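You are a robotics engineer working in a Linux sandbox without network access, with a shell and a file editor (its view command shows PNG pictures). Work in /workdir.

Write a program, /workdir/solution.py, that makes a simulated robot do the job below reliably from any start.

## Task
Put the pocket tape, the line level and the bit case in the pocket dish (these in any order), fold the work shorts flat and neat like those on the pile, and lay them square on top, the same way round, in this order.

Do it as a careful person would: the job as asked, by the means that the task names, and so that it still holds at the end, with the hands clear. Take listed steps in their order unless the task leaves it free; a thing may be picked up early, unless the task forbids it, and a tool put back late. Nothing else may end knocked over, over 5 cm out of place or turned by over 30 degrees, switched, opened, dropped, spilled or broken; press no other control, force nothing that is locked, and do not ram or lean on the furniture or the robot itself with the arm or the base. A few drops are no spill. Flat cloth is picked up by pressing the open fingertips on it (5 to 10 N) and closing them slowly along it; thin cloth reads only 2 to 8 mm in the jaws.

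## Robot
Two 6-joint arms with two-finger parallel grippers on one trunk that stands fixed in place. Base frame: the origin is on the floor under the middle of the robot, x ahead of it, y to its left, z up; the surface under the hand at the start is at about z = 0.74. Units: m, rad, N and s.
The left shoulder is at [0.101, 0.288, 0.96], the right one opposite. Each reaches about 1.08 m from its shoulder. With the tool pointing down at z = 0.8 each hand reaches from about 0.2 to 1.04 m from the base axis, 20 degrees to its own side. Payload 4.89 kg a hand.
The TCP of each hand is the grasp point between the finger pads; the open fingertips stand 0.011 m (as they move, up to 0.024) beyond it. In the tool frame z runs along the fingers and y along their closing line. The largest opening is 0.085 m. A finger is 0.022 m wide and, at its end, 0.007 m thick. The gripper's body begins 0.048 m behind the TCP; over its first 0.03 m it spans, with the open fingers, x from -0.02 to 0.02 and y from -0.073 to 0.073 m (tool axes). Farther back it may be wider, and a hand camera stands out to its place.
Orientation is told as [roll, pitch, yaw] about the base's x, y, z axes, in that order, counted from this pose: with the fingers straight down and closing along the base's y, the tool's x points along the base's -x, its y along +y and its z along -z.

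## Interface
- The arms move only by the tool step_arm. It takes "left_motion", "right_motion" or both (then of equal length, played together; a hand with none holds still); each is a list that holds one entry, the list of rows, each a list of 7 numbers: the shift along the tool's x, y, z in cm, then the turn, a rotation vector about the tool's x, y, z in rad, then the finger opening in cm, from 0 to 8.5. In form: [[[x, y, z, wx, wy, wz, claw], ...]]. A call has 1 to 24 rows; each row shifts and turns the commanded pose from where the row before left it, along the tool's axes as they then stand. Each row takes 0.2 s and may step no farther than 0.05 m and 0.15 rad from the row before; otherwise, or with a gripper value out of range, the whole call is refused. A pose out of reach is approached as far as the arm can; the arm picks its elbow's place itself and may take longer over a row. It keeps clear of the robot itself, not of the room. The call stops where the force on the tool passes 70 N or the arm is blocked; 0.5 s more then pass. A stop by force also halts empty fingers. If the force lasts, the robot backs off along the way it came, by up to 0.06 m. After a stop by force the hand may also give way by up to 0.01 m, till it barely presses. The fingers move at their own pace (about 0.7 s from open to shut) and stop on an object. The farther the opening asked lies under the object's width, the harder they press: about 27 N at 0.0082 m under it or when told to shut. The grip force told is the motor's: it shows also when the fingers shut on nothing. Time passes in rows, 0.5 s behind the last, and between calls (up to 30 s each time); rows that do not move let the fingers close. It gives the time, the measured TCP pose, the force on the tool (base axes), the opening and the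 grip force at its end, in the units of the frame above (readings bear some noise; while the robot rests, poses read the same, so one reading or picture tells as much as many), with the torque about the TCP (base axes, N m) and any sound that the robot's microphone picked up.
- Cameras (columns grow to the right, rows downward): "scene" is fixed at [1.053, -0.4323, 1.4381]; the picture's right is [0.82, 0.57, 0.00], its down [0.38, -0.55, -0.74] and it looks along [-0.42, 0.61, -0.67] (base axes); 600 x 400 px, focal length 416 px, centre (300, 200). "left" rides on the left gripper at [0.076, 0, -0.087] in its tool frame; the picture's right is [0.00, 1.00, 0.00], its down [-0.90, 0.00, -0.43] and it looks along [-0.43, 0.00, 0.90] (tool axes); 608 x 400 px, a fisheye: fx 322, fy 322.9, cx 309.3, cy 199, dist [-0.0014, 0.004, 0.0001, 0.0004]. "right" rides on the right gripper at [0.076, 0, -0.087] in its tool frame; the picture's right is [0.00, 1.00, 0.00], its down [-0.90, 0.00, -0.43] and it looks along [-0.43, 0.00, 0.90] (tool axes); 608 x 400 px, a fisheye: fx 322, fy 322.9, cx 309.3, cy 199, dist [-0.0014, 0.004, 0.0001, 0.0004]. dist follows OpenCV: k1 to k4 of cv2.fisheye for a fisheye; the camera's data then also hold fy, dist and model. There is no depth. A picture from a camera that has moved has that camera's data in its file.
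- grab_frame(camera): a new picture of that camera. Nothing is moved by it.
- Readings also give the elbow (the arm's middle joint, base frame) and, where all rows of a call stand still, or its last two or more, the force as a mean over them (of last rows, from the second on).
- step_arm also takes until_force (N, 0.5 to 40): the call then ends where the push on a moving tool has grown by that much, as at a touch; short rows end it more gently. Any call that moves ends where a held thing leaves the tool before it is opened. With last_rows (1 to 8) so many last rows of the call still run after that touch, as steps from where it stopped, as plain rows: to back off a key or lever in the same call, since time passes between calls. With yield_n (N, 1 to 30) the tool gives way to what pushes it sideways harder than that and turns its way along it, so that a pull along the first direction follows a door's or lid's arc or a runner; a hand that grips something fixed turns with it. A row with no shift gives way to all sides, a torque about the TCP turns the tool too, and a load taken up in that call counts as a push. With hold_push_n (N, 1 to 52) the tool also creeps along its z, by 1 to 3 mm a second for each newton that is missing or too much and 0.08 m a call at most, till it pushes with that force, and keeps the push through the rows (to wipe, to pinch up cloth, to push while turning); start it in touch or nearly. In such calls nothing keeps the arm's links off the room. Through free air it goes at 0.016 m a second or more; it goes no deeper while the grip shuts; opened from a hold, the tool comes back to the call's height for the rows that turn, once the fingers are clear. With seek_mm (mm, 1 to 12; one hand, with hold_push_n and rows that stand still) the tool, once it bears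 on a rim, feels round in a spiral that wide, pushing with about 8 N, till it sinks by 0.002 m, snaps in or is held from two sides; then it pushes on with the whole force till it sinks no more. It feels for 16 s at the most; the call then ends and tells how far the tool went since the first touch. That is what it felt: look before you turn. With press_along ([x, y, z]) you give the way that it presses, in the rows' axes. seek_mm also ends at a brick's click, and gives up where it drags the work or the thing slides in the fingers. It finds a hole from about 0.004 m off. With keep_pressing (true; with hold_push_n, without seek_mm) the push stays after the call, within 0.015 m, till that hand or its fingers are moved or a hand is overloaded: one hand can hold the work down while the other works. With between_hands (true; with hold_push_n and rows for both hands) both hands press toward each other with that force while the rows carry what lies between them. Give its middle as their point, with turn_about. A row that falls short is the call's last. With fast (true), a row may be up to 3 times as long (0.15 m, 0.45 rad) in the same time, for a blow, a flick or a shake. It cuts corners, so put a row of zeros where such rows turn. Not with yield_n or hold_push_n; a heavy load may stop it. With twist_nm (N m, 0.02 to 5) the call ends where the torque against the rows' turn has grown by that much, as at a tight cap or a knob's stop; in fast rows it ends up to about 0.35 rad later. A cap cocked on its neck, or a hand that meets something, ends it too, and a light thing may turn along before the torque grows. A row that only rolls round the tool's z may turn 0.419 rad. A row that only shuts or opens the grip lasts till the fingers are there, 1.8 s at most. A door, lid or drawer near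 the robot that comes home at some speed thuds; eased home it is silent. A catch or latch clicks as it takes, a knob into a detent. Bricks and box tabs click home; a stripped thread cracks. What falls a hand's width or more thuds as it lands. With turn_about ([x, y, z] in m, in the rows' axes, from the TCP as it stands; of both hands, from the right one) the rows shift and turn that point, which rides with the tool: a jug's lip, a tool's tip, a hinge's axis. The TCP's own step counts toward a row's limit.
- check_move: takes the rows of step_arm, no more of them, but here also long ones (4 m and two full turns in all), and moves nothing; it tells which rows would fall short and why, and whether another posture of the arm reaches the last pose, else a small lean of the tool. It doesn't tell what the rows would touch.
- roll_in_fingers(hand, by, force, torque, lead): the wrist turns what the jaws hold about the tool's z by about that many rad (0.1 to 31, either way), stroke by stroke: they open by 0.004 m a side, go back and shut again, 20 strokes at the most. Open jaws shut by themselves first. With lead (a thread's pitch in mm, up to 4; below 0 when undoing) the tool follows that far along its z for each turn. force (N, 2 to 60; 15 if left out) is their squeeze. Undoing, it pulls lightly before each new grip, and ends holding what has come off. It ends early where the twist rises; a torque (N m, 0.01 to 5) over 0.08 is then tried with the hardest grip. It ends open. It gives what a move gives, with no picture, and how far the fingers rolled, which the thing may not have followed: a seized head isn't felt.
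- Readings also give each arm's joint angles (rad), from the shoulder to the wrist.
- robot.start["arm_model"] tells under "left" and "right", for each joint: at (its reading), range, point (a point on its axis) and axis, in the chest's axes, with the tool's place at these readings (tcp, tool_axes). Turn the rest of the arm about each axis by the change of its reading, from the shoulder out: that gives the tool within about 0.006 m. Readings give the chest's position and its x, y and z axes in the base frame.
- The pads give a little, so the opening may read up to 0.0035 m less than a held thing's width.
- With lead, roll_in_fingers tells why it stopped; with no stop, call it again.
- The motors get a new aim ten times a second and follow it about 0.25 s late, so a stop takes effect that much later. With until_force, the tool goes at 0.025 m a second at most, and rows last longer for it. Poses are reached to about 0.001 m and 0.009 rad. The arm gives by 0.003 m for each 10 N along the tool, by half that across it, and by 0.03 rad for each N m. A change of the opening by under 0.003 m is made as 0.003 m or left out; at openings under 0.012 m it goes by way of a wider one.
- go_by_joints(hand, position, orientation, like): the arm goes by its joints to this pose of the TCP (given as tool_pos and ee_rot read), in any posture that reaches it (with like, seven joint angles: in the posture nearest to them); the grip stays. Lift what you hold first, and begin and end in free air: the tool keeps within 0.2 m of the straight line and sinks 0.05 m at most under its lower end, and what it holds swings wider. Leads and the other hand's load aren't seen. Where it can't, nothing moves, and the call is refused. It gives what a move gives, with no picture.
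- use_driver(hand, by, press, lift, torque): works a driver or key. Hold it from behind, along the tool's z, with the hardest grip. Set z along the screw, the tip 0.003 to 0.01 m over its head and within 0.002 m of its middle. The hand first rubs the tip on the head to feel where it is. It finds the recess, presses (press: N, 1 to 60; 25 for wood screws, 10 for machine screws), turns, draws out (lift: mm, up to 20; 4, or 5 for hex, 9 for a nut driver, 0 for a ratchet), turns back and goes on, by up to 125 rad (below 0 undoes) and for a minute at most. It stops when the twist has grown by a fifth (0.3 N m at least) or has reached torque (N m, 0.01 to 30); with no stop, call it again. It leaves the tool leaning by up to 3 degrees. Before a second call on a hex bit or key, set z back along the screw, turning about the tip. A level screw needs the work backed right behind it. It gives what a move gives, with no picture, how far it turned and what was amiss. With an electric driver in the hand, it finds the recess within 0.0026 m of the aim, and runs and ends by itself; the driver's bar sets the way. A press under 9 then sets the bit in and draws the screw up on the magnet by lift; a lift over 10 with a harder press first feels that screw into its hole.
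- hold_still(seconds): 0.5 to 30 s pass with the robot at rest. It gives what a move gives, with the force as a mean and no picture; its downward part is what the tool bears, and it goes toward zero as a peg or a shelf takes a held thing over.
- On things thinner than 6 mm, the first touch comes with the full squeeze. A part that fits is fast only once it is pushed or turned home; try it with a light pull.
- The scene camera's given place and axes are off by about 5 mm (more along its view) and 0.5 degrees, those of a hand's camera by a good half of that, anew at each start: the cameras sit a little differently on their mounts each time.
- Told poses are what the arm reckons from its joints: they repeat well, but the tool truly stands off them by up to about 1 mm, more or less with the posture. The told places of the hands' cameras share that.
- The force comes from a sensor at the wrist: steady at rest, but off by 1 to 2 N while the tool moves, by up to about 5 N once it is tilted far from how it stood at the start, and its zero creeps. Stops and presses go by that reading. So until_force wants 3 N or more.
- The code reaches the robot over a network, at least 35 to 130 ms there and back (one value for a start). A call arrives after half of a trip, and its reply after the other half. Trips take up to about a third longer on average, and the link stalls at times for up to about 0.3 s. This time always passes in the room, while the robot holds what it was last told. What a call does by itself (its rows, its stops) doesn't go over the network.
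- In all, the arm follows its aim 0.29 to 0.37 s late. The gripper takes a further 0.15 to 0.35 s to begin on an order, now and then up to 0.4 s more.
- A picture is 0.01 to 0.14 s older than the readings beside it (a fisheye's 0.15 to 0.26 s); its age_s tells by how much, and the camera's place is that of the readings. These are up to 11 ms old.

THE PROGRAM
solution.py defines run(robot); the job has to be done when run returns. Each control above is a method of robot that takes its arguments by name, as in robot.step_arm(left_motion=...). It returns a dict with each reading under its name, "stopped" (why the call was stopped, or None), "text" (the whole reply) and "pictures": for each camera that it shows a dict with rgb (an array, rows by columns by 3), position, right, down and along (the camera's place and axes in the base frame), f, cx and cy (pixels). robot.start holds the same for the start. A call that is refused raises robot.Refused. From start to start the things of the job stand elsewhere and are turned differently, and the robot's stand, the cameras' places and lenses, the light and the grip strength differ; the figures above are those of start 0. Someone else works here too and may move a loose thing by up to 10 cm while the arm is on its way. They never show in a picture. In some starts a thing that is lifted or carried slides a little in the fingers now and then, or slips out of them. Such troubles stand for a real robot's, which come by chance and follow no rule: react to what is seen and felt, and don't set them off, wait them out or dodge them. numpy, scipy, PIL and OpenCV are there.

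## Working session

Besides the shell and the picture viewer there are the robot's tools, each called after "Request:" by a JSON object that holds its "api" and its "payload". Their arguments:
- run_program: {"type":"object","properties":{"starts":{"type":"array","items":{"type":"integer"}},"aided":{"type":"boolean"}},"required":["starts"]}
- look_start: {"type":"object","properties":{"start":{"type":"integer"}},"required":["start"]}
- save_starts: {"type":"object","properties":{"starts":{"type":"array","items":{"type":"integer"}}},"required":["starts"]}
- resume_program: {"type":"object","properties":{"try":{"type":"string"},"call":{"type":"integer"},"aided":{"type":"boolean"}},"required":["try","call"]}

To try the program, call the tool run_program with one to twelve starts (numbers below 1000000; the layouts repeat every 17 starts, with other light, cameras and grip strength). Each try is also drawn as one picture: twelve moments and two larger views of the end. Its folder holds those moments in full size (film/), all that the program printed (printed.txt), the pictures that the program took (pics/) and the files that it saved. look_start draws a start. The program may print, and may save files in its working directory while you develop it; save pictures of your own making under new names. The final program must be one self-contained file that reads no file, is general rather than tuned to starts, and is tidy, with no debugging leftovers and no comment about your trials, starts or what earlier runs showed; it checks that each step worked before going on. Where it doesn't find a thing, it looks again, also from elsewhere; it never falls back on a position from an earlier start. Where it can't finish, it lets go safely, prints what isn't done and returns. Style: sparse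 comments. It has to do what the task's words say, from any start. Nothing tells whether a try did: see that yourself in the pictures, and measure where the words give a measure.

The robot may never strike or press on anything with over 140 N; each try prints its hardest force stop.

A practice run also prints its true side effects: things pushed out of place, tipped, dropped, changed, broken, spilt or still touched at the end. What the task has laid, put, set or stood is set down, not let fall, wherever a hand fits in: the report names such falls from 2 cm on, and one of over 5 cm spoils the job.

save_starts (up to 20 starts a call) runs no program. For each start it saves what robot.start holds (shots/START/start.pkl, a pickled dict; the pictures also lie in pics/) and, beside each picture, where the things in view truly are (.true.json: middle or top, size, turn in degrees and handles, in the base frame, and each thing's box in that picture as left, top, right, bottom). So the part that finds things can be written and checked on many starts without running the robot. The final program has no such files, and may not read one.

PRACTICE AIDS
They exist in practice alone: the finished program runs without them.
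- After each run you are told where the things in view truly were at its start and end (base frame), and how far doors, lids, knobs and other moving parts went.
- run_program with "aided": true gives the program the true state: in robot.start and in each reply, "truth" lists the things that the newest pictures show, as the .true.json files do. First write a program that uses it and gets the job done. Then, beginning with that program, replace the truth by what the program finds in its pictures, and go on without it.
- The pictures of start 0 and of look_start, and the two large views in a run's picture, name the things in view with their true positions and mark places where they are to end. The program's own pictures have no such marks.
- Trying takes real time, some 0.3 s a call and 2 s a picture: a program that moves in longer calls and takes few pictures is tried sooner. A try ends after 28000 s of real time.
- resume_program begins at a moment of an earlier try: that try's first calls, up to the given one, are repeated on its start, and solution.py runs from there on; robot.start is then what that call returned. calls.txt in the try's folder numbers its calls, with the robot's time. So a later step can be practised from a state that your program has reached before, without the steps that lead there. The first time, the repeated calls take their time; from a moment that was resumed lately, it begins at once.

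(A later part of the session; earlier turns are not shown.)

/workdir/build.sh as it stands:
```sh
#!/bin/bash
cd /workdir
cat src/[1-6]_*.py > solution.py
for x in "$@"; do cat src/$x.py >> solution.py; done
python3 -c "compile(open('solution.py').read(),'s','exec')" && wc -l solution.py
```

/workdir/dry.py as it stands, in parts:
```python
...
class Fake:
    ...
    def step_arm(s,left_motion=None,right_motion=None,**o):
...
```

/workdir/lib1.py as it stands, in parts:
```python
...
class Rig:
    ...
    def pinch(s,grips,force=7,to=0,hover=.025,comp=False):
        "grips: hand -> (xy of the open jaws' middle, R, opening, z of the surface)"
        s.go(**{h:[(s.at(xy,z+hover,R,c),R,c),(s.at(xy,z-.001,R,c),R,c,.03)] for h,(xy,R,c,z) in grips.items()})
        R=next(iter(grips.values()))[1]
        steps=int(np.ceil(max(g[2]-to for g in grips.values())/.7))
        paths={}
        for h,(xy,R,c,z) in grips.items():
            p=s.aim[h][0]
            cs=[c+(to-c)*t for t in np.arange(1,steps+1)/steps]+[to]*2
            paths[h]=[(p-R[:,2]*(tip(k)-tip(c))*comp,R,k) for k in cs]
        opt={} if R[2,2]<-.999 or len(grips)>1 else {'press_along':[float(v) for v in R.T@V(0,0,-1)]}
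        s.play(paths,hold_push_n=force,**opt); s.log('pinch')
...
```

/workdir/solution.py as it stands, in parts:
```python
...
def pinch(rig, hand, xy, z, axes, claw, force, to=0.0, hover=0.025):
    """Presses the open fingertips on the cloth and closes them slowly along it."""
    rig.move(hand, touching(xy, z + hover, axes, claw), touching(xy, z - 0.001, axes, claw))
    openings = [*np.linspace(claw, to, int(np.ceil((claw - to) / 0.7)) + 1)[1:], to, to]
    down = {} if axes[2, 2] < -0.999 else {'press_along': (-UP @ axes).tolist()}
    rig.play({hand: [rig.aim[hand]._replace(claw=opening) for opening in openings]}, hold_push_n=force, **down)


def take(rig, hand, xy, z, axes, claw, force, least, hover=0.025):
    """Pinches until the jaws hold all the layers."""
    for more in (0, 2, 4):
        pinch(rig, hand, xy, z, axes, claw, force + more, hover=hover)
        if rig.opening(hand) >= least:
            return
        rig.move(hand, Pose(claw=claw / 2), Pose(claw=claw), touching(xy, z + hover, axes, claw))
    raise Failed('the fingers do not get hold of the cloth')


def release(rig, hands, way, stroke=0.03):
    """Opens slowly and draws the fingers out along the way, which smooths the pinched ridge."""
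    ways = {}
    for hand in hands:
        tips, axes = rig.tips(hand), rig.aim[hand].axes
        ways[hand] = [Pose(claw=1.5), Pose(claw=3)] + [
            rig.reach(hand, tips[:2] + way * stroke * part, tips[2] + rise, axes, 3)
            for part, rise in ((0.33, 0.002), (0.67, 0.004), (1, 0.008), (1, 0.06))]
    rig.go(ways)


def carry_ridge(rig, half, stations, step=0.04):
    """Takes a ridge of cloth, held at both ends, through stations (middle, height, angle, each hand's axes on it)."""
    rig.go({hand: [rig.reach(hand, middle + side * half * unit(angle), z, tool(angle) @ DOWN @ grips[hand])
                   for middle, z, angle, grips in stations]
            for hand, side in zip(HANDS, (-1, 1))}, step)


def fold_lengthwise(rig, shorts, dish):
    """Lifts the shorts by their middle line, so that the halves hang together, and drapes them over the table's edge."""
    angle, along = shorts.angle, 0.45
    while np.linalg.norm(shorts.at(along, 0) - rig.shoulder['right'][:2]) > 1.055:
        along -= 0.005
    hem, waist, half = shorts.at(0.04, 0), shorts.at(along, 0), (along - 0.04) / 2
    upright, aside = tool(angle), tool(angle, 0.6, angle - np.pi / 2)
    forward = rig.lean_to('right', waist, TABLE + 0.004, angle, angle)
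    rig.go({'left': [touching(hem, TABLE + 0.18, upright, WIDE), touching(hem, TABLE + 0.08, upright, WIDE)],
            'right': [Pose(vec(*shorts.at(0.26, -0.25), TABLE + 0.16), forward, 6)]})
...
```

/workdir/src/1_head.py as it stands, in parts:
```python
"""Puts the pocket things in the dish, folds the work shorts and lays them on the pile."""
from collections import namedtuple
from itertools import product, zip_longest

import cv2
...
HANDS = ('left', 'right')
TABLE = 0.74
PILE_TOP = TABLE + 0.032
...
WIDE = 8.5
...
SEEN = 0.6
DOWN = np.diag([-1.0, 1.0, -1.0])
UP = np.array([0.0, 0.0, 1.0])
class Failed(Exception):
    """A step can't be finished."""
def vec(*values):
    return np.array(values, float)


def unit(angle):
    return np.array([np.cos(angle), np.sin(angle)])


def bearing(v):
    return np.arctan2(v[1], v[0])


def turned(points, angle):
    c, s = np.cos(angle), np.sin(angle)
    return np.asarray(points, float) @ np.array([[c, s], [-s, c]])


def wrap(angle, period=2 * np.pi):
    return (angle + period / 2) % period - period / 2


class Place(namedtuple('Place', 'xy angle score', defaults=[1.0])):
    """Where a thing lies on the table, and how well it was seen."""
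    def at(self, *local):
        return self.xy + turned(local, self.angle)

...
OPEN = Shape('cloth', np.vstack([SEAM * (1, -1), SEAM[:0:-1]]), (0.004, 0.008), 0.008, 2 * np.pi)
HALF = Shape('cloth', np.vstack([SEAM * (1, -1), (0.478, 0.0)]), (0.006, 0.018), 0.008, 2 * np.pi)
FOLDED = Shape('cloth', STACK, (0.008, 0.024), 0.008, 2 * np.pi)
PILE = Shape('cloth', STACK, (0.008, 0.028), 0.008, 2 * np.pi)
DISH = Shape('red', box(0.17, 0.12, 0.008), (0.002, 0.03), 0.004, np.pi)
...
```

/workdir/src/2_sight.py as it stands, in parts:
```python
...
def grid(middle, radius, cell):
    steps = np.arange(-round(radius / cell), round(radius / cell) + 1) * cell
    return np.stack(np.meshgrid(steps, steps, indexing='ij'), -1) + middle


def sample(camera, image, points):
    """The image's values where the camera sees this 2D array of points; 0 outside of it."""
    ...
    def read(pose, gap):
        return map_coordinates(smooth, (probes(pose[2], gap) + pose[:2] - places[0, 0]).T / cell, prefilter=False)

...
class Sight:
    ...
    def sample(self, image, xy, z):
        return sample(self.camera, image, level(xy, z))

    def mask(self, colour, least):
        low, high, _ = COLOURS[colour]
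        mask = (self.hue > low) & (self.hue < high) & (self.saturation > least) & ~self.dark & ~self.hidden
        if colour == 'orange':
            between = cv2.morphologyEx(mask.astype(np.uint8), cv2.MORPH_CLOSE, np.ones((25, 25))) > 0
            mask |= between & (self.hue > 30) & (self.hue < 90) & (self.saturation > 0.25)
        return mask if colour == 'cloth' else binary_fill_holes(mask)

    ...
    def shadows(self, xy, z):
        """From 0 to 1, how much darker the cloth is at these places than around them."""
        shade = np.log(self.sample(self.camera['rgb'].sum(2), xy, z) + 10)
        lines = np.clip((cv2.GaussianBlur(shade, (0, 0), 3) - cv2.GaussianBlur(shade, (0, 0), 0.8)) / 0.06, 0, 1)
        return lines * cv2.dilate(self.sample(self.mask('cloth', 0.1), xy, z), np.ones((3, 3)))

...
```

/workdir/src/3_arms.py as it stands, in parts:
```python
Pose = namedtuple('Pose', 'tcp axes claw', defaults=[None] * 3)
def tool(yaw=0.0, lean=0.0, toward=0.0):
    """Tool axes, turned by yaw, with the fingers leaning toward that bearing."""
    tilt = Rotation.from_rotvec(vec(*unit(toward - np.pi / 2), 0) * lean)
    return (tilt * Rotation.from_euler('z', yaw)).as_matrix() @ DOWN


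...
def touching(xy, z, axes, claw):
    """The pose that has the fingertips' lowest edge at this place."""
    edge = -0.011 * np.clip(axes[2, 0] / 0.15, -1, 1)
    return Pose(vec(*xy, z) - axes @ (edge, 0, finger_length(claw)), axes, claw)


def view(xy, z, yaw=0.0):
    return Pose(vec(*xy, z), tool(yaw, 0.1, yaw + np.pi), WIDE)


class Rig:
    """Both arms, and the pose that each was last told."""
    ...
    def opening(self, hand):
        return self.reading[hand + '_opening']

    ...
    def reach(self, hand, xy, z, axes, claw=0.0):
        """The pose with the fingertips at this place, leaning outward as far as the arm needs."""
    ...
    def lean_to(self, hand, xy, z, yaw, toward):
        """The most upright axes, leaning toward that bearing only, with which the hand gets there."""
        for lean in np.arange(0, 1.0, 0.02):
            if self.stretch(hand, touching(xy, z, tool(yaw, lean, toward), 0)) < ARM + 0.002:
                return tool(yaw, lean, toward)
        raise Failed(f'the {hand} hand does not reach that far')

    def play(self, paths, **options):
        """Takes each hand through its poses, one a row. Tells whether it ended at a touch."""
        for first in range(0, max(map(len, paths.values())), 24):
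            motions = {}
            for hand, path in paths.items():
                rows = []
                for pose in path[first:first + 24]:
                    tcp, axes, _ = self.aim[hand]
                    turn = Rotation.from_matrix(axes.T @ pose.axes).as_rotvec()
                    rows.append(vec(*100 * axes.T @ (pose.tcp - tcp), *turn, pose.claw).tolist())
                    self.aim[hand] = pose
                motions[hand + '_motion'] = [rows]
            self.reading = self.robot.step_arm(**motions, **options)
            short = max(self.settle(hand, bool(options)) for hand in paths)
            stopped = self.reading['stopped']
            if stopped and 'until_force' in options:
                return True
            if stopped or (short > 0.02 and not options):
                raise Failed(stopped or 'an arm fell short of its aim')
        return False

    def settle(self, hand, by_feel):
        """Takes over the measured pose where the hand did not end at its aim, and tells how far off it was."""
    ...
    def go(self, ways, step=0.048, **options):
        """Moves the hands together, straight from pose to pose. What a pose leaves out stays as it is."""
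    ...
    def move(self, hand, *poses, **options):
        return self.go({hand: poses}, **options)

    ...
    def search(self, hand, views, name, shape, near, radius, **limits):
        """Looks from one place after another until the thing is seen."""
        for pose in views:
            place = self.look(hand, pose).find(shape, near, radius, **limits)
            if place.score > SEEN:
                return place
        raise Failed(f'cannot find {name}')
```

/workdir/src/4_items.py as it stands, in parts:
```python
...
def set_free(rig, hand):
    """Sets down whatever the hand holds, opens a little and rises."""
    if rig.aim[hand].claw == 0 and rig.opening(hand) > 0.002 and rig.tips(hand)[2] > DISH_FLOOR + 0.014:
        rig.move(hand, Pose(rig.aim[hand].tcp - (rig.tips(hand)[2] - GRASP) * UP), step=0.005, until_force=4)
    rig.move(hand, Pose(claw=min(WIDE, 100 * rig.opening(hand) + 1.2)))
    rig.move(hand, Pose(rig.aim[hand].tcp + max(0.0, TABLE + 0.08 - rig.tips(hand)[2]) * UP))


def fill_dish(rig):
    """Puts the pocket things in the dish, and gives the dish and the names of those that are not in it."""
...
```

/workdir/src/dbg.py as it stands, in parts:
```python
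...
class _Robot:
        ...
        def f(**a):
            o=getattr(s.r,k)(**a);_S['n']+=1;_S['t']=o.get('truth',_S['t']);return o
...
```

```bash
cd /workdir && cp -r src src_old1 && cat > src/5_cloth.py <<'E'


SHORTS_VIEWS = [view((0.76, -0.15), 1.17), view((0.8, -0.05), 1.08), view((0.8, -0.3), 1.1)]
PILE_VIEWS = [view((0.78, -0.67), 1.1), view((0.7, -0.75), 1.1), view((0.8, -0.52), 1.1)]
ASIDE = Pose(vec(0.72, 0.2, 0.95), tool(-1.2), WIDE)

# On the folded shorts: their folds and middle, the corner that they are towed by, and the way from it to their pivot.
FOLDS = np.array([[(-0.136, -0.1), (-0.136, 0.145)], [(-0.125, 0.156), (0.02, 0.156)]])
MIDDLE = vec(-0.018, 0.022)
CORNER = vec(-0.115, -0.088)
TRAIL = 0.148 * unit(0.97)
SIZE = vec(0.278, 0.317)


def pinch(rig, hand, xy, z, axes, claw, force, to=0.0, hover=0.025):
    """Presses the open fingertips on the cloth and closes them slowly along it."""
    rig.move(hand, touching(xy, z + hover, axes, claw), touching(xy, z - 0.001, axes, claw))
    openings = [*np.linspace(claw, to, int(np.ceil((claw - to) / 0.7)) + 1)[1:], to, to]
    down = {} if axes[2, 2] < -0.999 else {'press_along': (-UP @ axes).tolist()}
    rig.play({hand: [rig.aim[hand]._replace(claw=opening) for opening in openings]}, hold_push_n=force, **down)


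def take(rig, hand, xy, z, axes, claw, force, least, hover=0.025):
    """Pinches until the jaws hold all the layers."""
    for more in (0, 2, 4):
        with suppress(Failed):
            pinch(rig, hand, xy, z, axes, claw, force + more, hover=hover)
            if least <= rig.opening(hand) < 0.025:
                return
        rig.move(hand, Pose(claw=claw / 2), Pose(claw=claw), touching(xy, z + hover, axes, claw))
    raise Failed('the fingers do not get hold of the cloth')


def release(rig, hands, way, stroke=0.03):
    """Opens slowly and draws the fingers out along the way, which smooths the pinched ridge."""
    ways = {}
    for hand in hands:
        tips, axes = rig.tips(hand), rig.aim[hand].axes
        ways[hand] = [Pose(claw=1.5), Pose(claw=3)] + [
            rig.reach(hand, tips[:2] + way * stroke * part, tips[2] + rise, axes, 3)
            for part, rise in ((0.33, 0.002), (0.67, 0.004), (1, 0.008), (1, 0.06))]
    rig.go(ways)


def let_go(rig):
    """Brings what the hands hold down over the table and frees them."""
    shut = [hand for hand in HANDS if rig.aim[hand].claw == 0]
    if shut:
        ahead = vec(max(0.0, 0.75 - np.mean([rig.tips(hand)[0] for hand in shut])), 0, 0)
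        sink = max(0.0, min(rig.tips(hand)[2] for hand in shut) - PILE_TOP - 0.04)
        rig.go({hand: [Pose(rig.aim[hand].tcp + ahead), Pose(rig.aim[hand].tcp + ahead - sink * UP)] for hand in shut})
    for hand in HANDS:
        set_free(rig, hand)


def carry_ridge(rig, half, stations, step=0.04):
    """Takes a ridge of cloth, held at both ends, through stations (middle, height, angle, each hand's axes on it)."""
    rig.go({hand: [rig.reach(hand, middle + side * half * unit(angle), z, tool(angle) @ DOWN @ grips[hand])
                   for middle, z, angle, grips in stations]
            for hand, side in zip(HANDS, (-1, 1))}, step)


def find_shorts(rig):
    """The shorts' shape, open or folded in half, and their place."""
    for pose in SHORTS_VIEWS:
        sight = rig.look('right', pose)
        shape, place = max((OPEN, sight.find(OPEN, vec(0.66, -0.15), 0.2, 0, 0.6)),
                           (HALF, sight.find(HALF, vec(0.82, 0.12), 0.2, -1.35, 0.4)), key=lambda seen: seen[1].score)
        if place.score > SEEN:
            return shape, place
    raise Failed('cannot find the shorts lying flat')


def confirm(rig, shape, place):
    """A last look from close by, in case the shorts have been moved."""
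    seen = rig.look('left').find(shape, place.xy, 0.11, place.angle, 0.1)
    if False and seen.score > SEEN and np.linalg.norm(seen.at(0.15, 0) - place.at(0.15, 0)) > 0.02:
        raise Failed('the shorts have been moved')


def fold_lengthwise(rig, shorts, dish):
    """Lifts the shorts by their middle line, so that the halves hang together, and drapes them over the table's edge."""
    angle, along = shorts.angle, 0.45
    while np.linalg.norm(shorts.at(along, 0) - rig.shoulder['right'][:2]) > 1.055:
        along -= 0.005
    hem, waist, half = shorts.at(0.04, 0), shorts.at(along, 0), (along - 0.04) / 2
    upright, sideways = tool(angle), tool(angle, 0.6, angle - np.pi / 2)
    forward = rig.lean_to('right', waist, TABLE + 0.004, angle, angle)
    rig.go({'left': [touching(hem, TABLE + 0.18, upright, WIDE), touching(hem, TABLE + 0.08, upright, WIDE), Pose()],
            'right': [Pose(vec(*shorts.at(0.26, -0.25), TABLE + 0.16), forward, 6)]})
    confirm(rig, OPEN, shorts)

    # The first stroke draws both legs together, the second takes them.
    pinch(rig, 'left', hem, TABLE + 0.004, upright, WIDE, 6, to=2)
    rig.move('left', Pose(vec(*hem, TABLE + 0.045)), Pose(claw=7), Pose())
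    take(rig, 'left', hem, TABLE + 0.004, upright, 7, 8, 0.003, hover=0.015)
    rig.go({'left': [rig.reach('left', hem, TABLE + 0.03, sideways)],
            'right': [Pose(vec(*shorts.at(0.33, -0.12), TABLE + 0.1))]})
    take(rig, 'right', waist, TABLE + 0.004, forward, 6, 8, 0.0055)

    laid, middle = -1.3, (hem + waist) / 2
    way = unit(laid + np.pi / 2)
    end = vec(0.865, min(middle[1] + 0.05, min(dish.at(*corner)[1] for corner in DISH.outline) - 0.26))
    start, hung = end - 0.4 * way, middle - (0.14, 0)
    low = {'left': tool(-angle) @ DOWN @ sideways, 'right': tool(-angle) @ DOWN @ forward}
    rising, high = {**low, 'right': tool(0, 0.3)}, {'left': tool(), 'right': tool(0, 0.3)}
    carry_ridge(rig, half, [(middle - (0.04, 0), TABLE + 0.09, angle, low),
                            (middle - (0.08, 0), TABLE + 0.19, angle / 2 - 0.25, rising),
                            (hung, TABLE + 0.3, -0.6, rising)]
                + [(hung + (start - hung) * t, TABLE + 0.32, -0.6 + (laid + 0.6) * t, high) for t in (0.33, 0.66, 1)])
    carry_ridge(rig, half, [(start + way * far, TABLE + height, laid, high)
                            for far, height in ((0, 0.14), (0.1, 0.14), (0.27, 0.06), (0.37, 0.017), (0.4, 0.017))])
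    release(rig, HANDS, way, 0.07)


def fold_across(rig, half, pile):
    """Lifts the shorts across the crotch and lays them by the pile, waist on top. The right hand keeps hold."""
    inner, outer = half.at(0.2, -0.035), half.at(0.193, -0.255)
    angle = bearing(outer - inner)
    axes = {'left': rig.lean_to('left', inner, TABLE + 0.008, angle, angle + np.pi),
            'right': tool(angle + np.pi, 0.5, angle + np.pi)}
    rig.go({'left': [Pose(vec(0.72, 0.15, 0.92), tool(-2), 7), touching(inner, TABLE + 0.08, axes['left'], 7), Pose()],
            'right': [Pose(vec(0.55, -0.3, 0.9), axes['right'], 7), touching(outer, TABLE + 0.08, axes['right'], 7)]})
    confirm(rig, HALF, half)
    for hand, xy in zip(HANDS, (inner, outer)):
        take(rig, hand, xy, TABLE + 0.008, axes[hand], 7, 10, 0.006)

    heading, grip = 0.95, vec(0.9, pile.xy[1] + 0.33)
    laid, way = heading - np.pi / 2, -unit(heading)
    end = grip - 0.11 * unit(laid)
    start, hung = end - 0.27 * way, vec(0.76, inner[1] + 0.03)
    low = {'left': tool(), 'right': tool(np.pi, 0.5, np.pi)}
    high = {'left': tool(0, 0.2), 'right': tool(np.pi)}
    carry_ridge(rig, 0.11, [((inner + outer) / 2, TABLE + 0.07, angle, low), (hung, TABLE + 0.18, angle + 0.4, low),
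                            (hung, TABLE + 0.28, angle + 0.9, low)]
                + [(hung + (start - hung) * t, TABLE + 0.29, angle + 0.9 + (laid - angle - 0.9) * t, high)
                   for t in (0.33, 0.66, 1)])
    carry_ridge(rig, 0.11, [(start + way * 0.27 * t, TABLE + 0.29 - 0.265 * min(1, t / 0.87), laid, high)
                            for t in np.linspace(0, 1, 7)[1:]], 0.035)
    release(rig, ['left'], way)
    folded = Place(grip - turned(CORNER, heading), heading)
    sight = rig.look('left', Pose(vec(0.66, 0.0, 0.95), tool(-0.8), WIDE), Pose(vec(0.64, -0.05, 1.06), tool(-1, 0.4, -1)))
    sight.find(PILE, pile.xy, 0.11, pile.angle)
    if sight.find(FOLDED, folded.xy, 0.05, heading).score < 0.3:
        raise Failed('the cross fold does not lie flat')
    return folded


def towing_path(start, goal, count=14):
    """Places through which the shorts slide from start to goal when they are towed by the corner."""
    pivot = CORNER + TRAIL
    way = goal.at(*pivot) - start.at(*pivot)
    t = (np.arange(count) + 0.5) / count

    def headings(bend, t):
        return start.angle + wrap(goal.angle - start.angle) * t + bend * np.sin(np.pi * t)

    def steps(bend):
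        return -unit(headings(bend, t) + bearing(TRAIL)).T

    bend = min(np.arange(-1.2, 1.2, 0.005), key=lambda b: abs(wrap(bearing(steps(b).sum(0)) - bearing(way))))
    track = start.at(*pivot) + np.cumsum(steps(bend), 0) * np.linalg.norm(way) / np.linalg.norm(steps(bend).sum(0))
    return [start] + [Place(xy - turned(pivot, angle), angle) for xy, angle in zip(track, headings(bend, t + 0.5 / count))]


def tow(rig, path, grip, height):
    """Pulls the shorts along the path, sets the held edge down on the pile and lets go. Gives how far they came."""
    heights = np.minimum(height, PILE_TOP + 0.021 + 0.009 * np.arange(len(path))[::-1])
    try:
        rig.move('right', *(rig.reach('right', place.at(*grip), z, tool(min(place.angle + np.pi / 2, 2.6)))
                            for place, z in zip(path, heights)), step=0.035)
        release(rig, ['right'], -unit(path[-1].angle))
        return path[-1]
    except Failed as trouble:
        print(f'The pull ended early: {trouble}')
        set_free(rig, 'right')
        return min(path, key=lambda place: np.linalg.norm(place.at(*grip) - rig.tips('right')[:2]))


def find_pile(rig):
    """The pile's place, a pose straight above it and the picture from there."""
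    pile = rig.search('right', PILE_VIEWS, 'the pile', PILE, vec(0.8, -0.67), 0.25)
    above = rig.reach('right', pile.xy - (0.01, 0), 1.09, tool(0, 0.1, np.pi), WIDE)
    bare = rig.look('right', above)
    return bare.find(PILE, pile.xy, 0.11, pile.angle), above, bare


def overhang(sight, pile):
    """How far any cloth sticks out over the pile's sides."""
    local = grid((0, 0), 0.3, 0.002)
    cloth = sight.sample(sight.mask('cloth', 0.12), pile.xy + turned(local, pile.angle), PILE_TOP + 0.008) > 0.5
    _, parts = cv2.connectedComponents(cv2.morphologyEx(cloth.astype(np.uint8), cv2.MORPH_OPEN, np.ones((5, 5))))
    return (np.abs(local[parts == parts[len(local) // 2, len(local) // 2]]) - SIZE / 2).max()


def find_on_pile(sight, bare, guess):
    """The shorts' place and their cross fold, from the edges that the bare pile did not show."""
    places = grid(guess.xy, 0.32, 0.002)
    before = cv2.dilate(bare.shadows(places, PILE_TOP + 0.012), np.ones((5, 5)))
    lines = np.clip(sight.shadows(places, PILE_TOP + 0.012) - 0.8 * before, 0, 1)

    def strength(ends, plan):
        points = ends[..., :1, :] + np.linspace(0, 1, 40)[:, None] * np.diff(ends, axis=-2)
        return map_coordinates(plan, np.moveaxis(points - places[0, 0], -1, 0) / 0.002, order=1).mean(-1)

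    shifts = grid(guess.xy, 0.045, 0.005).reshape(-1, 1, 1, 2)
    rough = np.concatenate([turned(FOLDS, guess.angle + turn) + shifts for turn in np.arange(-0.3, 0.31, 0.03)])
    rough = rough[np.sqrt(strength(rough, cv2.GaussianBlur(lines, (0, 0), 2.5))).sum(-1).argmax()]
    folds = []
    for ends in rough:
        tries = ends + grid((0, 0), 0.015, 0.001).reshape(-1, 2, 1) * unit(bearing(ends[1] - ends[0]) + np.pi / 2)
        folds.append(tries[strength(tries, lines).argmax()])
    folds = np.array(folds)
    (a, b), (c, d) = folds
    angle = bearing(turned(b - a, -np.pi / 2) + d - c)
    corner = a + (b - a) * np.linalg.solve(np.c_[b - a, c - d], c - a)[0]
    return Place(corner - turned((FOLDS[0, 0, 0], FOLDS[1, 0, 1]), angle), angle, strength(folds, lines).min()), folds


def square_up(rig, shorts, pile, above, bare):
    sight = rig.look('right', Pose(rig.aim['right'].tcp + 0.05 * UP), above)
    shorts, folds = find_on_pile(sight, bare, shorts)
    print(round(overhang(sight, pile), 3), pile.local(shorts.xy).round(3), round(shorts.angle - pile.angle, 3), round(shorts.score, 2))


def stack_shorts(rig, dish):
    """Folds the shorts and lays them on the pile."""
    for _ in range(5):
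        rig.move('left', ASIDE)
        pile, above, bare = find_pile(rig)
        shape, shorts = find_shorts(rig)
        try:
            if shape is OPEN:
                fold_lengthwise(rig, shorts, dish)
                continue
            shorts = fold_across(rig, shorts, pile)
        except Failed as trouble:
            print(f'Once more with the shorts: {trouble}')
            let_go(rig)
            continue
        path = towing_path(shorts, Place(pile.at(0.004, 0), pile.angle - 0.01))
        return square_up(rig, tow(rig, path, CORNER, TABLE + 0.065), pile, above, bare)
    raise Failed('the shorts do not fold')
E
cat > src/6_run.py <<'E'


def run(robot):
    rig = Rig(robot)
    undone = ['the pocket things are not all in the dish', 'the shorts do not lie folded square on the pile']
    try:
        tcp = rig.aim['left'].tcp
        rig.go({'left': [Pose(vec(max(tcp[0], 0.35), min(tcp[1], 0.33), tcp[2]))], 'right': PILE_VIEWS[:1]})
        dish, missing = fill_dish(rig)
        if missing:
            raise Failed('left over: ' + ', '.join(missing))
        del undone[0]
        stack_shorts(rig, dish)
        print('Done.')
    except Failed as trouble:
        print(f'Not done: {" and ".join(undone)} ({trouble}).')
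        with suppress(Failed):
            let_go(rig)
E
python3 - <<'E'
import re
p='/workdir/src/1_head.py';s=open(p).read()
s=s.replace("from collections import namedtuple\n","from collections import namedtuple\nfrom contextlib import suppress\n");open(p,'w').write(s)
p='/workdir/src/3_arms.py';s=open(p).read()
s=s.replace("""            self.reading = self.robot.step_arm(**motions, **options)
            short = max(self.settle(hand, bool(options)) for hand in paths)
            stopped = self.reading['stopped']
""","""            try:
                self.reading = self.robot.step_arm(**motions, **options)
            except self.robot.Refused as reason:
                self.aim = before
                raise Failed(f'a move was refused: {reason}') from None
            short = max([self.settle(hand, bool(options)) for hand in paths])
            stopped = self.reading['stopped']
""").replace("""            motions = {}
            for hand, path""","""            motions, before = {}, dict(self.aim)
            for hand, path""");open(p,'w').write(s)
E
cat > dry2.py <<'E'
"offline reach / clearance check of the cloth steps with made-up sightings"
import sys,io,contextlib
from dry import *
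src=''.join(open(f'/workdir/src/{f}').read() for f in sorted(os.listdir('/workdir/src')) if f[0].isdigit())
CASES={1:(.755,-.673,-1),4:(.86,-.70,3),6:(.798,-.65,7),7:(.79,-.70,-17),8:(.77,-.62,12),10:(.87,-.69,5),2:(.80,-.72,12),16:(.86,-.62,-15),11:(.88,-.72,-17),9:(.75,-.72,17)}
def one(sid):
    G={};exec(src,G);Place=G['Place'];vec=G['vec']
    r=Fake(sid);yc=[t for t in r.start['truth'] if t['name']=='work shorts'][0]['neck'][1]
    x,y,a=CASES[sid];pile=Place(vec(x,y),np.radians(a));st={'half':0}
    class S:
        def find(s,shape,near,radius,angle=None,spread=0,floor=0):
            if shape is G['OPEN']: return Place(vec(.62,yc),0.,1-st['half'])
            if shape is G['HALF']: return Place(vec(.855,yc+.3),-1.39,st['half'])
            if shape is G['PILE']: return pile
            return Place(near,angle or 0.)
    def look(self,hand,*poses):
        if poses: self.move(hand,*poses,G['Pose']())
        return S()
    G['Rig'].look=look
    fl=G['fold_lengthwise']
    def fl2(*a): fl(*a);st['half']=1
    G['fold_lengthwise']=fl2
    G['fill_dish']=lambda rig:(rig.move('left',G['ITEM_VIEWS'][0]),(Place(vec(.92,yc+.43),0.),[]))[1]
    G['find_on_pile']=lambda s,b,g:(Place(g.xy+(.02,.015),g.angle+.08),np.array([[g.at(*p) for p in e] for e in G['FOLDS']]))
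    oh=iter([.02,.005,.005,.005]);G['overhang']=lambda *a:next(oh)
    st0=r.step_arm
    def step(**k):
        o=st0(**k);o['left_opening']=max(.007,o['left_opening']);o['right_opening']=max(.007,o['right_opening']);return o
    r.step_arm=step
    o=io.StringIO()
    try:
        with contextlib.redirect_stdout(o): G['run'](r)
    finally: print('==',sid,round(r.t),'s',r.n,'calls',*['\n  '+l for l in o.getvalue().splitlines() if l.startswith(('!!','grip','Not','Once','The'))])
for sid in map(int,sys.argv[1:] or CASES): one(sid)
E
./build.sh dbg && time python3 dry2.py
```

```text
775 solution.py
== 1 86 s 34 calls
== 4 86 s 34 calls
== 6 86 s 34 calls
== 7 87 s 35 calls
== 8 88 s 35 calls
== 10 86 s 34 calls
== 2 88 s 34 calls
== 16 88 s 35 calls
== 11 89 s 34 calls
== 9 89 s 35 calls
real	0m45.484s
user	0m45.365s
sys	0m0.092s
```

Request:
{"api": "run_program", "payload": {"starts": [9,31,33,2,3,7], "aided": true}}

```text
start 9: the program ran to its end; ended at 189 s after 84 calls; force stops 0; side effects: none; picture: runs/013_start9/film.png
truly, at the start (base frame, m): pocket tape middle [0.74, 0.167, 0.752], turned 41.0 degrees; dish top [0.956, 0.234, 0.744], turned -89.0 degrees; line level middle [0.738, 0.287, 0.749], turned 111.0 degrees; bit case middle [0.639, 0.171, 0.749], turned -25.0 degrees; work shorts middle [0.858, -0.19, 0.743], its own corners (two of the hem, then the upper outer ends) [[0.62, 0.127, 0.747], [0.62, -0.507, 0.746], [1.1, -0.388, 0.747], [1.099, 0.005, 0.751]], the middle of its top edge [1.1, -0.19, 0.742], 100% lying open
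truly, at the end (base frame, m): pocket tape middle [0.911, 0.234, 0.756], turned 2.0 degrees; dish top [0.956, 0.234, 0.744], turned -89.0 degrees; line level middle [0.957, 0.236, 0.753], turned 91.0 degrees; bit case middle [1.001, 0.238, 0.753], turned 2.0 degrees; work shorts middle [0.764, -0.647, 0.781], its own corners (two of the hem, then the upper outer ends) [[0.853, -0.796, 0.777], [0.835, -0.791, 0.773], [0.926, -0.696, 0.791], [0.938, -0.677, 0.773]], the middle of its top edge [0.913, -0.506, 0.796], 32% lying open; folded shorts middle [0.786, -0.675, 0.764], turned -87.0 degrees; folded shorts middle [0.792, -0.68, 0.748], turned -90.0 degrees
0.017 [-0.009  0.002] 0.062 0.47
Done.

start 31: the program ran to its end; ended at 204 s after 100 calls; force stops 0; side effects: none; picture: runs/013_start31/film.png
truly, at the start (base frame, m): pocket tape middle [0.763, 0.296, 0.752], turned -51.0 degrees; dish top [0.934, 0.203, 0.744], turned -108.0 degrees; line level middle [0.685, 0.175, 0.749], turned 93.0 degrees; bit case middle [0.626, 0.264, 0.749], turned -116.0 degrees; work shorts middle [0.858, -0.19, 0.743], its own corners (two of the hem, then the upper outer ends) [[0.62, 0.127, 0.747], [0.62, -0.507, 0.746], [1.1, -0.388, 0.747], [1.099, 0.005, 0.751]], the middle of its top edge [1.1, -0.19, 0.742], 100% lying open
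truly, at the end (base frame, m): pocket tape middle [0.893, 0.217, 0.756], turned -19.0 degrees; dish top [0.935, 0.203, 0.744], turned -108.0 degrees; line level middle [0.936, 0.203, 0.753], turned 71.0 degrees; bit case middle [0.972, 0.18, 0.753], turned 160.0 degrees; work shorts middle [0.762, -0.709, 0.781], its own corners (two of the hem, then the upper outer ends) [[0.889, -0.839, 0.783], [0.87, -0.838, 0.773], [0.929, -0.712, 0.789], [0.927, -0.684, 0.776]], the middle of its top edge [0.861, -0.533, 0.794], 32% lying open; folded shorts middle [0.792, -0.732, 0.764], turned -71.0 degrees; folded shorts middle [0.799, -0.736, 0.748], turned -74.0 degrees
Once more with the bit case: it does not go into the dish
0.019 [0.041 0.015] 0.091 0.15
Done.

start 33: the program ran to its end; ended at 181 s after 85 calls; force stops 0; side effects: none; picture: runs/013_start33/film.png
truly, at the start (base frame, m): pocket tape middle [0.769, 0.348, 0.752], turned -106.0 degrees; dish top [0.917, 0.314, 0.744], turned -102.0 degrees; line level middle [0.727, 0.458, 0.749], turned 155.0 degrees; bit case middle [0.641, 0.368, 0.749], turned -15.0 degrees; work shorts middle [0.858, -0.09, 0.743], its own corners (two of the hem, then the upper outer ends) [[0.62, 0.227, 0.747], [0.62, -0.407, 0.746], [1.1, -0.288, 0.747], [1.099, 0.105, 0.751]], the middle of its top edge [1.1, -0.09, 0.742], 100% lying open; pocket dish middle [0.917, 0.314, 0.755], turned -102.0 degrees
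truly, at the end (base frame, m): pocket tape middle [0.874, 0.322, 0.756], turned -103.0 degrees; dish top [0.917, 0.314, 0.744], turned -102.0 degrees; line level middle [0.916, 0.312, 0.753], turned 78.0 degrees; bit case middle [0.961, 0.302, 0.753], turned -12.0 degrees; work shorts middle [0.791, -0.565, 0.781], its own corners (two of the hem, then the upper outer ends) [[0.844, -0.738, 0.773], [0.818, -0.717, 0.773], [0.932, -0.652, 0.789], [0.94, -0.632, 0.776]], the middle of its top edge [0.963, -0.462, 0.795], 31% lying open; folded shorts middle [0.806, -0.599, 0.764], turned -105.0 degrees; folded shorts middle [0.81, -0.606, 0.748], turned -107.0 degrees
0.019 [-0.003  0.007] 0.1 0.44
Done.

start 2: the program ran to its end; ended at 183 s after 84 calls; force stops 0; side effects: none; picture: runs/013_start2/film.png
truly, at the start (base frame, m): pocket tape middle [0.727, 0.221, 0.752], turned -175.0 degrees; dish top [0.964, 0.249, 0.744], turned -121.0 degrees; line level middle [0.748, 0.31, 0.749], turned -113.0 degrees; bit case middle [0.657, 0.338, 0.749], turned -178.0 degrees; work shorts middle [0.858, -0.19, 0.743], its own corners (two of the hem, then the upper outer ends) [[0.62, 0.127, 0.747], [0.62, -0.507, 0.746], [1.1, -0.388, 0.747], [1.099, 0.005, 0.751]], the middle of its top edge [1.1, -0.19, 0.742], 100% lying open
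truly, at the end (base frame, m): pocket tape middle [0.927, 0.272, 0.756], turned 149.0 degrees; dish top [0.964, 0.249, 0.744], turned -121.0 degrees; line level middle [0.964, 0.253, 0.753], turned -121.0 degrees; bit case middle [1.002, 0.225, 0.753], turned 149.0 degrees; work shorts middle [0.804, -0.665, 0.779], its own corners (two of the hem, then the upper outer ends) [[0.913, -0.808, 0.791], [0.898, -0.798, 0.773], [0.975, -0.687, 0.779], [0.979, -0.651, 0.777]], the middle of its top edge [0.925, -0.5, 0.759], 32% lying open; folded shorts middle [0.84, -0.717, 0.764], turned -85.0 degrees; folded shorts middle [0.846, -0.722, 0.748], turned -87.0 degrees
0.042 [0.039 0.038] 0.169 0.11
Done.

start 3: the program ran to its end; ended at 181 s after 84 calls; force stops 0; side effects: none; picture: runs/013_start3/film.png
truly, at the start (base frame, m): pocket tape middle [0.657, 0.228, 0.752], turned 57.0 degrees; dish top [0.887, 0.253, 0.744], turned -76.0 degrees; line level middle [0.899, 0.398, 0.749], turned -8.0 degrees; bit case middle [0.681, 0.333, 0.749], turned -89.0 degrees; work shorts middle [0.858, -0.14, 0.743], its own corners (two of the hem, then the upper outer ends) [[0.62, 0.177, 0.747], [0.62, -0.457, 0.746], [1.1, -0.338, 0.747], [1.099, 0.055, 0.751]], the middle of its top edge [1.1, -0.14, 0.742], 100% lying open
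truly, at the end (base frame, m): pocket tape middle [0.843, 0.24, 0.756], turned 102.0 degrees; dish top [0.887, 0.253, 0.744], turned -76.0 degrees; line level middle [0.887, 0.253, 0.753], turned -75.0 degrees; bit case middle [0.929, 0.265, 0.753], turned -166.0 degrees; work shorts middle [0.727, -0.645, 0.781], its own corners (two of the hem, then the upper outer ends) [[0.827, -0.79, 0.774], [0.811, -0.793, 0.773], [0.897, -0.674, 0.793], [0.896, -0.667, 0.778]], the middle of its top edge [0.859, -0.483, 0.783], 31% lying open; folded shorts middle [0.76, -0.669, 0.764], turned -81.0 degrees; folded shorts middle [0.767, -0.673, 0.748], turned -83.0 degrees
0.021 [-0.014  0.006] 0.045 0.61
Done.

start 7: the program ran to its end; ended at 199 s after 135 calls; force stops 0; side effects: none; picture: runs/013_start7/film.png
truly, at the start (base frame, m): pocket tape middle [0.685, 0.25, 0.752], turned 74.0 degrees; dish top [0.893, 0.253, 0.744], turned -65.0 degrees; line level middle [0.724, 0.326, 0.749], turned -10.0 degrees; bit case middle [0.62, 0.162, 0.749], turned 69.0 degrees; work shorts middle [0.858, -0.19, 0.743], its own corners (two of the hem, then the upper outer ends) [[0.62, 0.127, 0.746], [0.62, -0.507, 0.746], [1.1, -0.388, 0.747], [1.099, 0.005, 0.75]], the middle of its top edge [1.1, -0.19, 0.742], 100% lying open; pocket dish middle [0.893, 0.253, 0.755], turned -65.0 degrees
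truly, at the end (base frame, m): pocket tape middle [0.884, 0.208, 0.768], turned 68.0 degrees; dish top [0.897, 0.25, 0.744], turned -63.0 degrees; line level middle [0.901, 0.252, 0.753], turned -62.0 degrees; bit case middle [0.936, 0.273, 0.753], turned 26.0 degrees; work shorts middle [0.858, -0.19, 0.742], its own corners (two of the hem, then the upper outer ends) [[0.62, 0.127, 0.746], [0.62, -0.507, 0.745], [1.1, -0.389, 0.746], [1.099, 0.005, 0.75]], the middle of its top edge [1.1, -0.19, 0.742], 100% lying open; folded shorts middle [0.801, -0.722, 0.764], turned -107.0 degrees; folded shorts middle [0.805, -0.729, 0.748], turned -109.0 degrees; pocket dish middle [0.897, 0.25, 0.755], turned -63.0 degrees
Once more with the pocket tape: the fingers met something
Once more with the pocket tape: it does not go into the dish
Once more with the pocket tape: the fingers met something
Once more with the pocket tape: the fingers met something
Once more with the pocket tape: the fingers met something
Once more with the pocket tape: the fingers met something
Not done: the pocket things are not all in the dish and the shorts do not lie folded square on the pile (left over: pocket tape).
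```

```bash
cd /workdir; sed -n 1,110p runs/013_start7/log.txt | cut -c1-150
```

```text
1 3.1 _run_code l[0.545, 0.261, 1.016] F0.0 op85.1 r[0.779, -0.67, 1.1] F-1.1 op85.1 
2 5.3 survey l[0.78, 0.301, 1.099] F0.0 op85.1 
3 look left survey<fill_dish
    find DISH [0.8965 0.2535] 0.437 1.0
    find blue [0.6234 0.1632] 1.208 1.0
    find yellow [0.6898 0.2527] -0.239 1.0
    find orange [0.7281 0.3268] -0.181 1.0
4 8.2 pick l[0.728, 0.327, 0.831] F0.3 op85.1 
5 look left pick<fill_dish
    find orange [0.7239 0.3263] -0.183 1.0
6 10.3 pick l[0.724, 0.326, 0.802] F0.2 op38.4 
7 12.7 pick l[0.724, 0.326, 0.766] F-0.2 op38.4 
8 14.2 pick l[0.724, 0.326, 0.766] F-0.1 op16.1 
9 15.4 pick l[0.724, 0.327, 0.811] F-0.7 op16.1 
10 17.7 put l[0.896, 0.254, 0.811] F0.1 op16.1 
11 look left put<fill_dish
    find DISH [0.8935 0.2527] 0.442 0.89
12 20.8 put l[0.896, 0.254, 0.773] F1.2 op16.1 stopped in row 10 (left hand): the force on the tool changed by as much as was asked; the commanded pos
13 22.2 set_free l[0.896, 0.254, 0.773] F0.4 op28.1 
14 23.3 set_free l[0.896, 0.255, 0.843] F-0.1 op28.1 
15 25.9 survey l[0.78, 0.301, 1.101] F-0.5 op85.1 
16 look left survey<fill_dish
    find DISH [0.8943 0.2532] 0.438 1.0
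    find blue [0.6213 0.1626] 1.215 1.0
    find yellow [0.6876 0.2515] -0.25 1.0
    find orange [0.9    0.2521] -1.129 1.0
17 28.9 pick l[0.687, 0.252, 0.831] F0.2 op85.1 
18 look left pick<fill_dish
    find yellow [0.6854 0.2512] -0.256 1.0
19 30.5 pick l[0.685, 0.252, 0.8] F-0.2 op73.1 
20 32.6 pick l[0.685, 0.252, 0.778] F1.5 op73.1 stopped in row 7 (left hand): the force on the tool changed by as much as was asked; the commanded pos
21 34.1 set_free l[0.685, 0.252, 0.779] F0.4 op85.1 
22 35.3 set_free l[0.685, 0.252, 0.831] F-0.4 op85.1 
23 37.6 survey l[0.78, 0.301, 1.101] F0.0 op85.1 
24 look left survey<fill_dish
    find DISH [0.8939 0.2533] 0.437 1.0
    find blue [0.621  0.1629] 1.21 1.0
    find yellow [0.6968 0.3049] 0.071 1.0
    find orange [0.8998 0.2523] -1.134 1.0
25 40.5 pick l[0.697, 0.305, 0.832] F0.5 op85.1 
26 look left pick<fill_dish
    find yellow [0.695  0.3035] 0.052 1.0
27 42.4 pick l[0.695, 0.304, 0.799] F-0.3 op73.1 
28 44.8 pick l[0.695, 0.304, 0.764] F0.1 op73.1 
29 47.0 pick l[0.695, 0.304, 0.764] F0.5 op49.9 
30 48.1 pick l[0.695, 0.303, 0.808] F-0.8 op49.9 
31 50.2 put l[0.853, 0.234, 0.807] F-0.9 op50.4 
32 look left put<fill_dish
    find DISH [0.8935 0.2524] 0.428 0.94
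33 52.5 put l[0.854, 0.234, 0.784] F0.8 op50.4 stopped in row 7 (left hand): the force on the tool changed by as much as was asked; the commanded pose
34 53.5 put l[0.853, 0.235, 0.808] F-0.6 op49.9 
35 55.1 search l[0.803, 0.235, 0.928] F-1.0 op49.9 
36 look left search<put<fill_dish
    find DISH [0.8956 0.2535] 0.431 0.42
37 57.2 search l[0.78, 0.301, 1.101] F-0.9 op49.9 
38 look left search<put<fill_dish
    find DISH [0.8959 0.2532] 0.435 0.39
39 59.1 search l[0.839, 0.201, 1.03] F-0.8 op49.9 
40 look left search<put<fill_dish
    find DISH [0.8949 0.2534] 0.446 0.62
41 61.9 put l[0.853, 0.235, 0.808] F-0.9 op49.9 
42 look left put<fill_dish
    find DISH [0.8942 0.2516] 0.418 0.96
43 64.1 put l[0.854, 0.235, 0.786] F1.3 op49.9 stopped in row 7 (left hand): the force on the tool changed by as much as was asked; the commanded pose
44 65.1 put l[0.853, 0.234, 0.808] F-1.1 op49.9 
45 66.7 search l[0.804, 0.234, 0.929] F-1.2 op49.9 
46 look left search<put<fill_dish
    find DISH [0.8958 0.2535] 0.427 0.43
47 68.9 search l[0.78, 0.3, 1.101] F-0.6 op49.9 
48 look left search<put<fill_dish
    find DISH [0.8955 0.2527] 0.434 0.38
49 71.1 search l[0.84, 0.2, 1.03] F-0.4 op49.9 
50 look left search<put<fill_dish
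    find DISH [0.8946 0.2539] 0.445 0.63
51 73.8 put l[0.853, 0.235, 0.808] F-1.0 op49.9 
52 look left put<fill_dish
    find DISH [0.8937 0.2518] 0.422 0.96
53 76.0 put l[0.854, 0.235, 0.788] F0.5 op49.9 stopped in row 7 (left hand): the force on the tool changed by as much as was asked; the commanded pose
54 77.0 put l[0.854, 0.235, 0.808] F-0.9 op49.9 
55 78.6 search l[0.804, 0.234, 0.928] F-1.4 op49.9 
56 look left search<put<fill_dish
    find DISH [0.8955 0.2535] 0.43 0.43
57 80.7 search l[0.78, 0.3, 1.101] F-1.4 op49.9 
58 look left search<put<fill_dish
    find DISH [0.896  0.2536] 0.439 0.39
59 82.6 search l[0.84, 0.2, 1.03] F-0.6 op49.9 
60 look left search<put<fill_dish
    find DISH [0.8951 0.2536] 0.444 0.62
62 93.7 set_free l[0.84, 0.2, 0.811] F0.7 op49.9 stopped in row 23 (left hand): the force on the tool changed by as much as was asked; the commanded p
63 95.1 set_free l[0.84, 0.2, 0.811] F0.2 op62.3 
64 96.1 set_free l[0.84, 0.2, 0.838] F0.1 op62.3 
65 98.3 survey l[0.78, 0.3, 1.101] F0.2 op85.1 
66 look left survey<fill_dish
    find DISH [0.894 0.253] 0.446 0.92
    find blue [0.6207 0.1633] 1.2 1.0
    find yellow [0.8665 0.2011] -0.581 0.56
    find orange [0.8997 0.2522] -1.112 1.0
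67 100.8 survey l[0.84, 0.2, 1.03] F0.1 op85.1 
68 look left survey<fill_dish
    find DISH [0.895  0.2529] 0.444 0.94
    find yellow [0.8579 0.2024] 0.271 0.54
69 103.4 survey l[0.7, 0.36, 1.051] F0.0 op85.1 
70 look left survey<fill_dish
    find DISH [0.8945 0.2515] 0.449 0.97
    find yellow [0.8702 0.1977] -0.58 0.7
71 106.3 pick l[0.869, 0.198, 0.831] F0.4 op85.1 
72 look left pick<fill_dish
    find yellow [0.8654 0.2126] -0.911 0.62
73 109.0 pick l[0.865, 0.213, 0.799] F-0.1 op73.1 
74 110.8 pick l[0.865, 0.212, 0.784] F2.2 op73.6 stopped in row 6 (left hand): the force on the tool changed by as much as was asked; the commanded po
```

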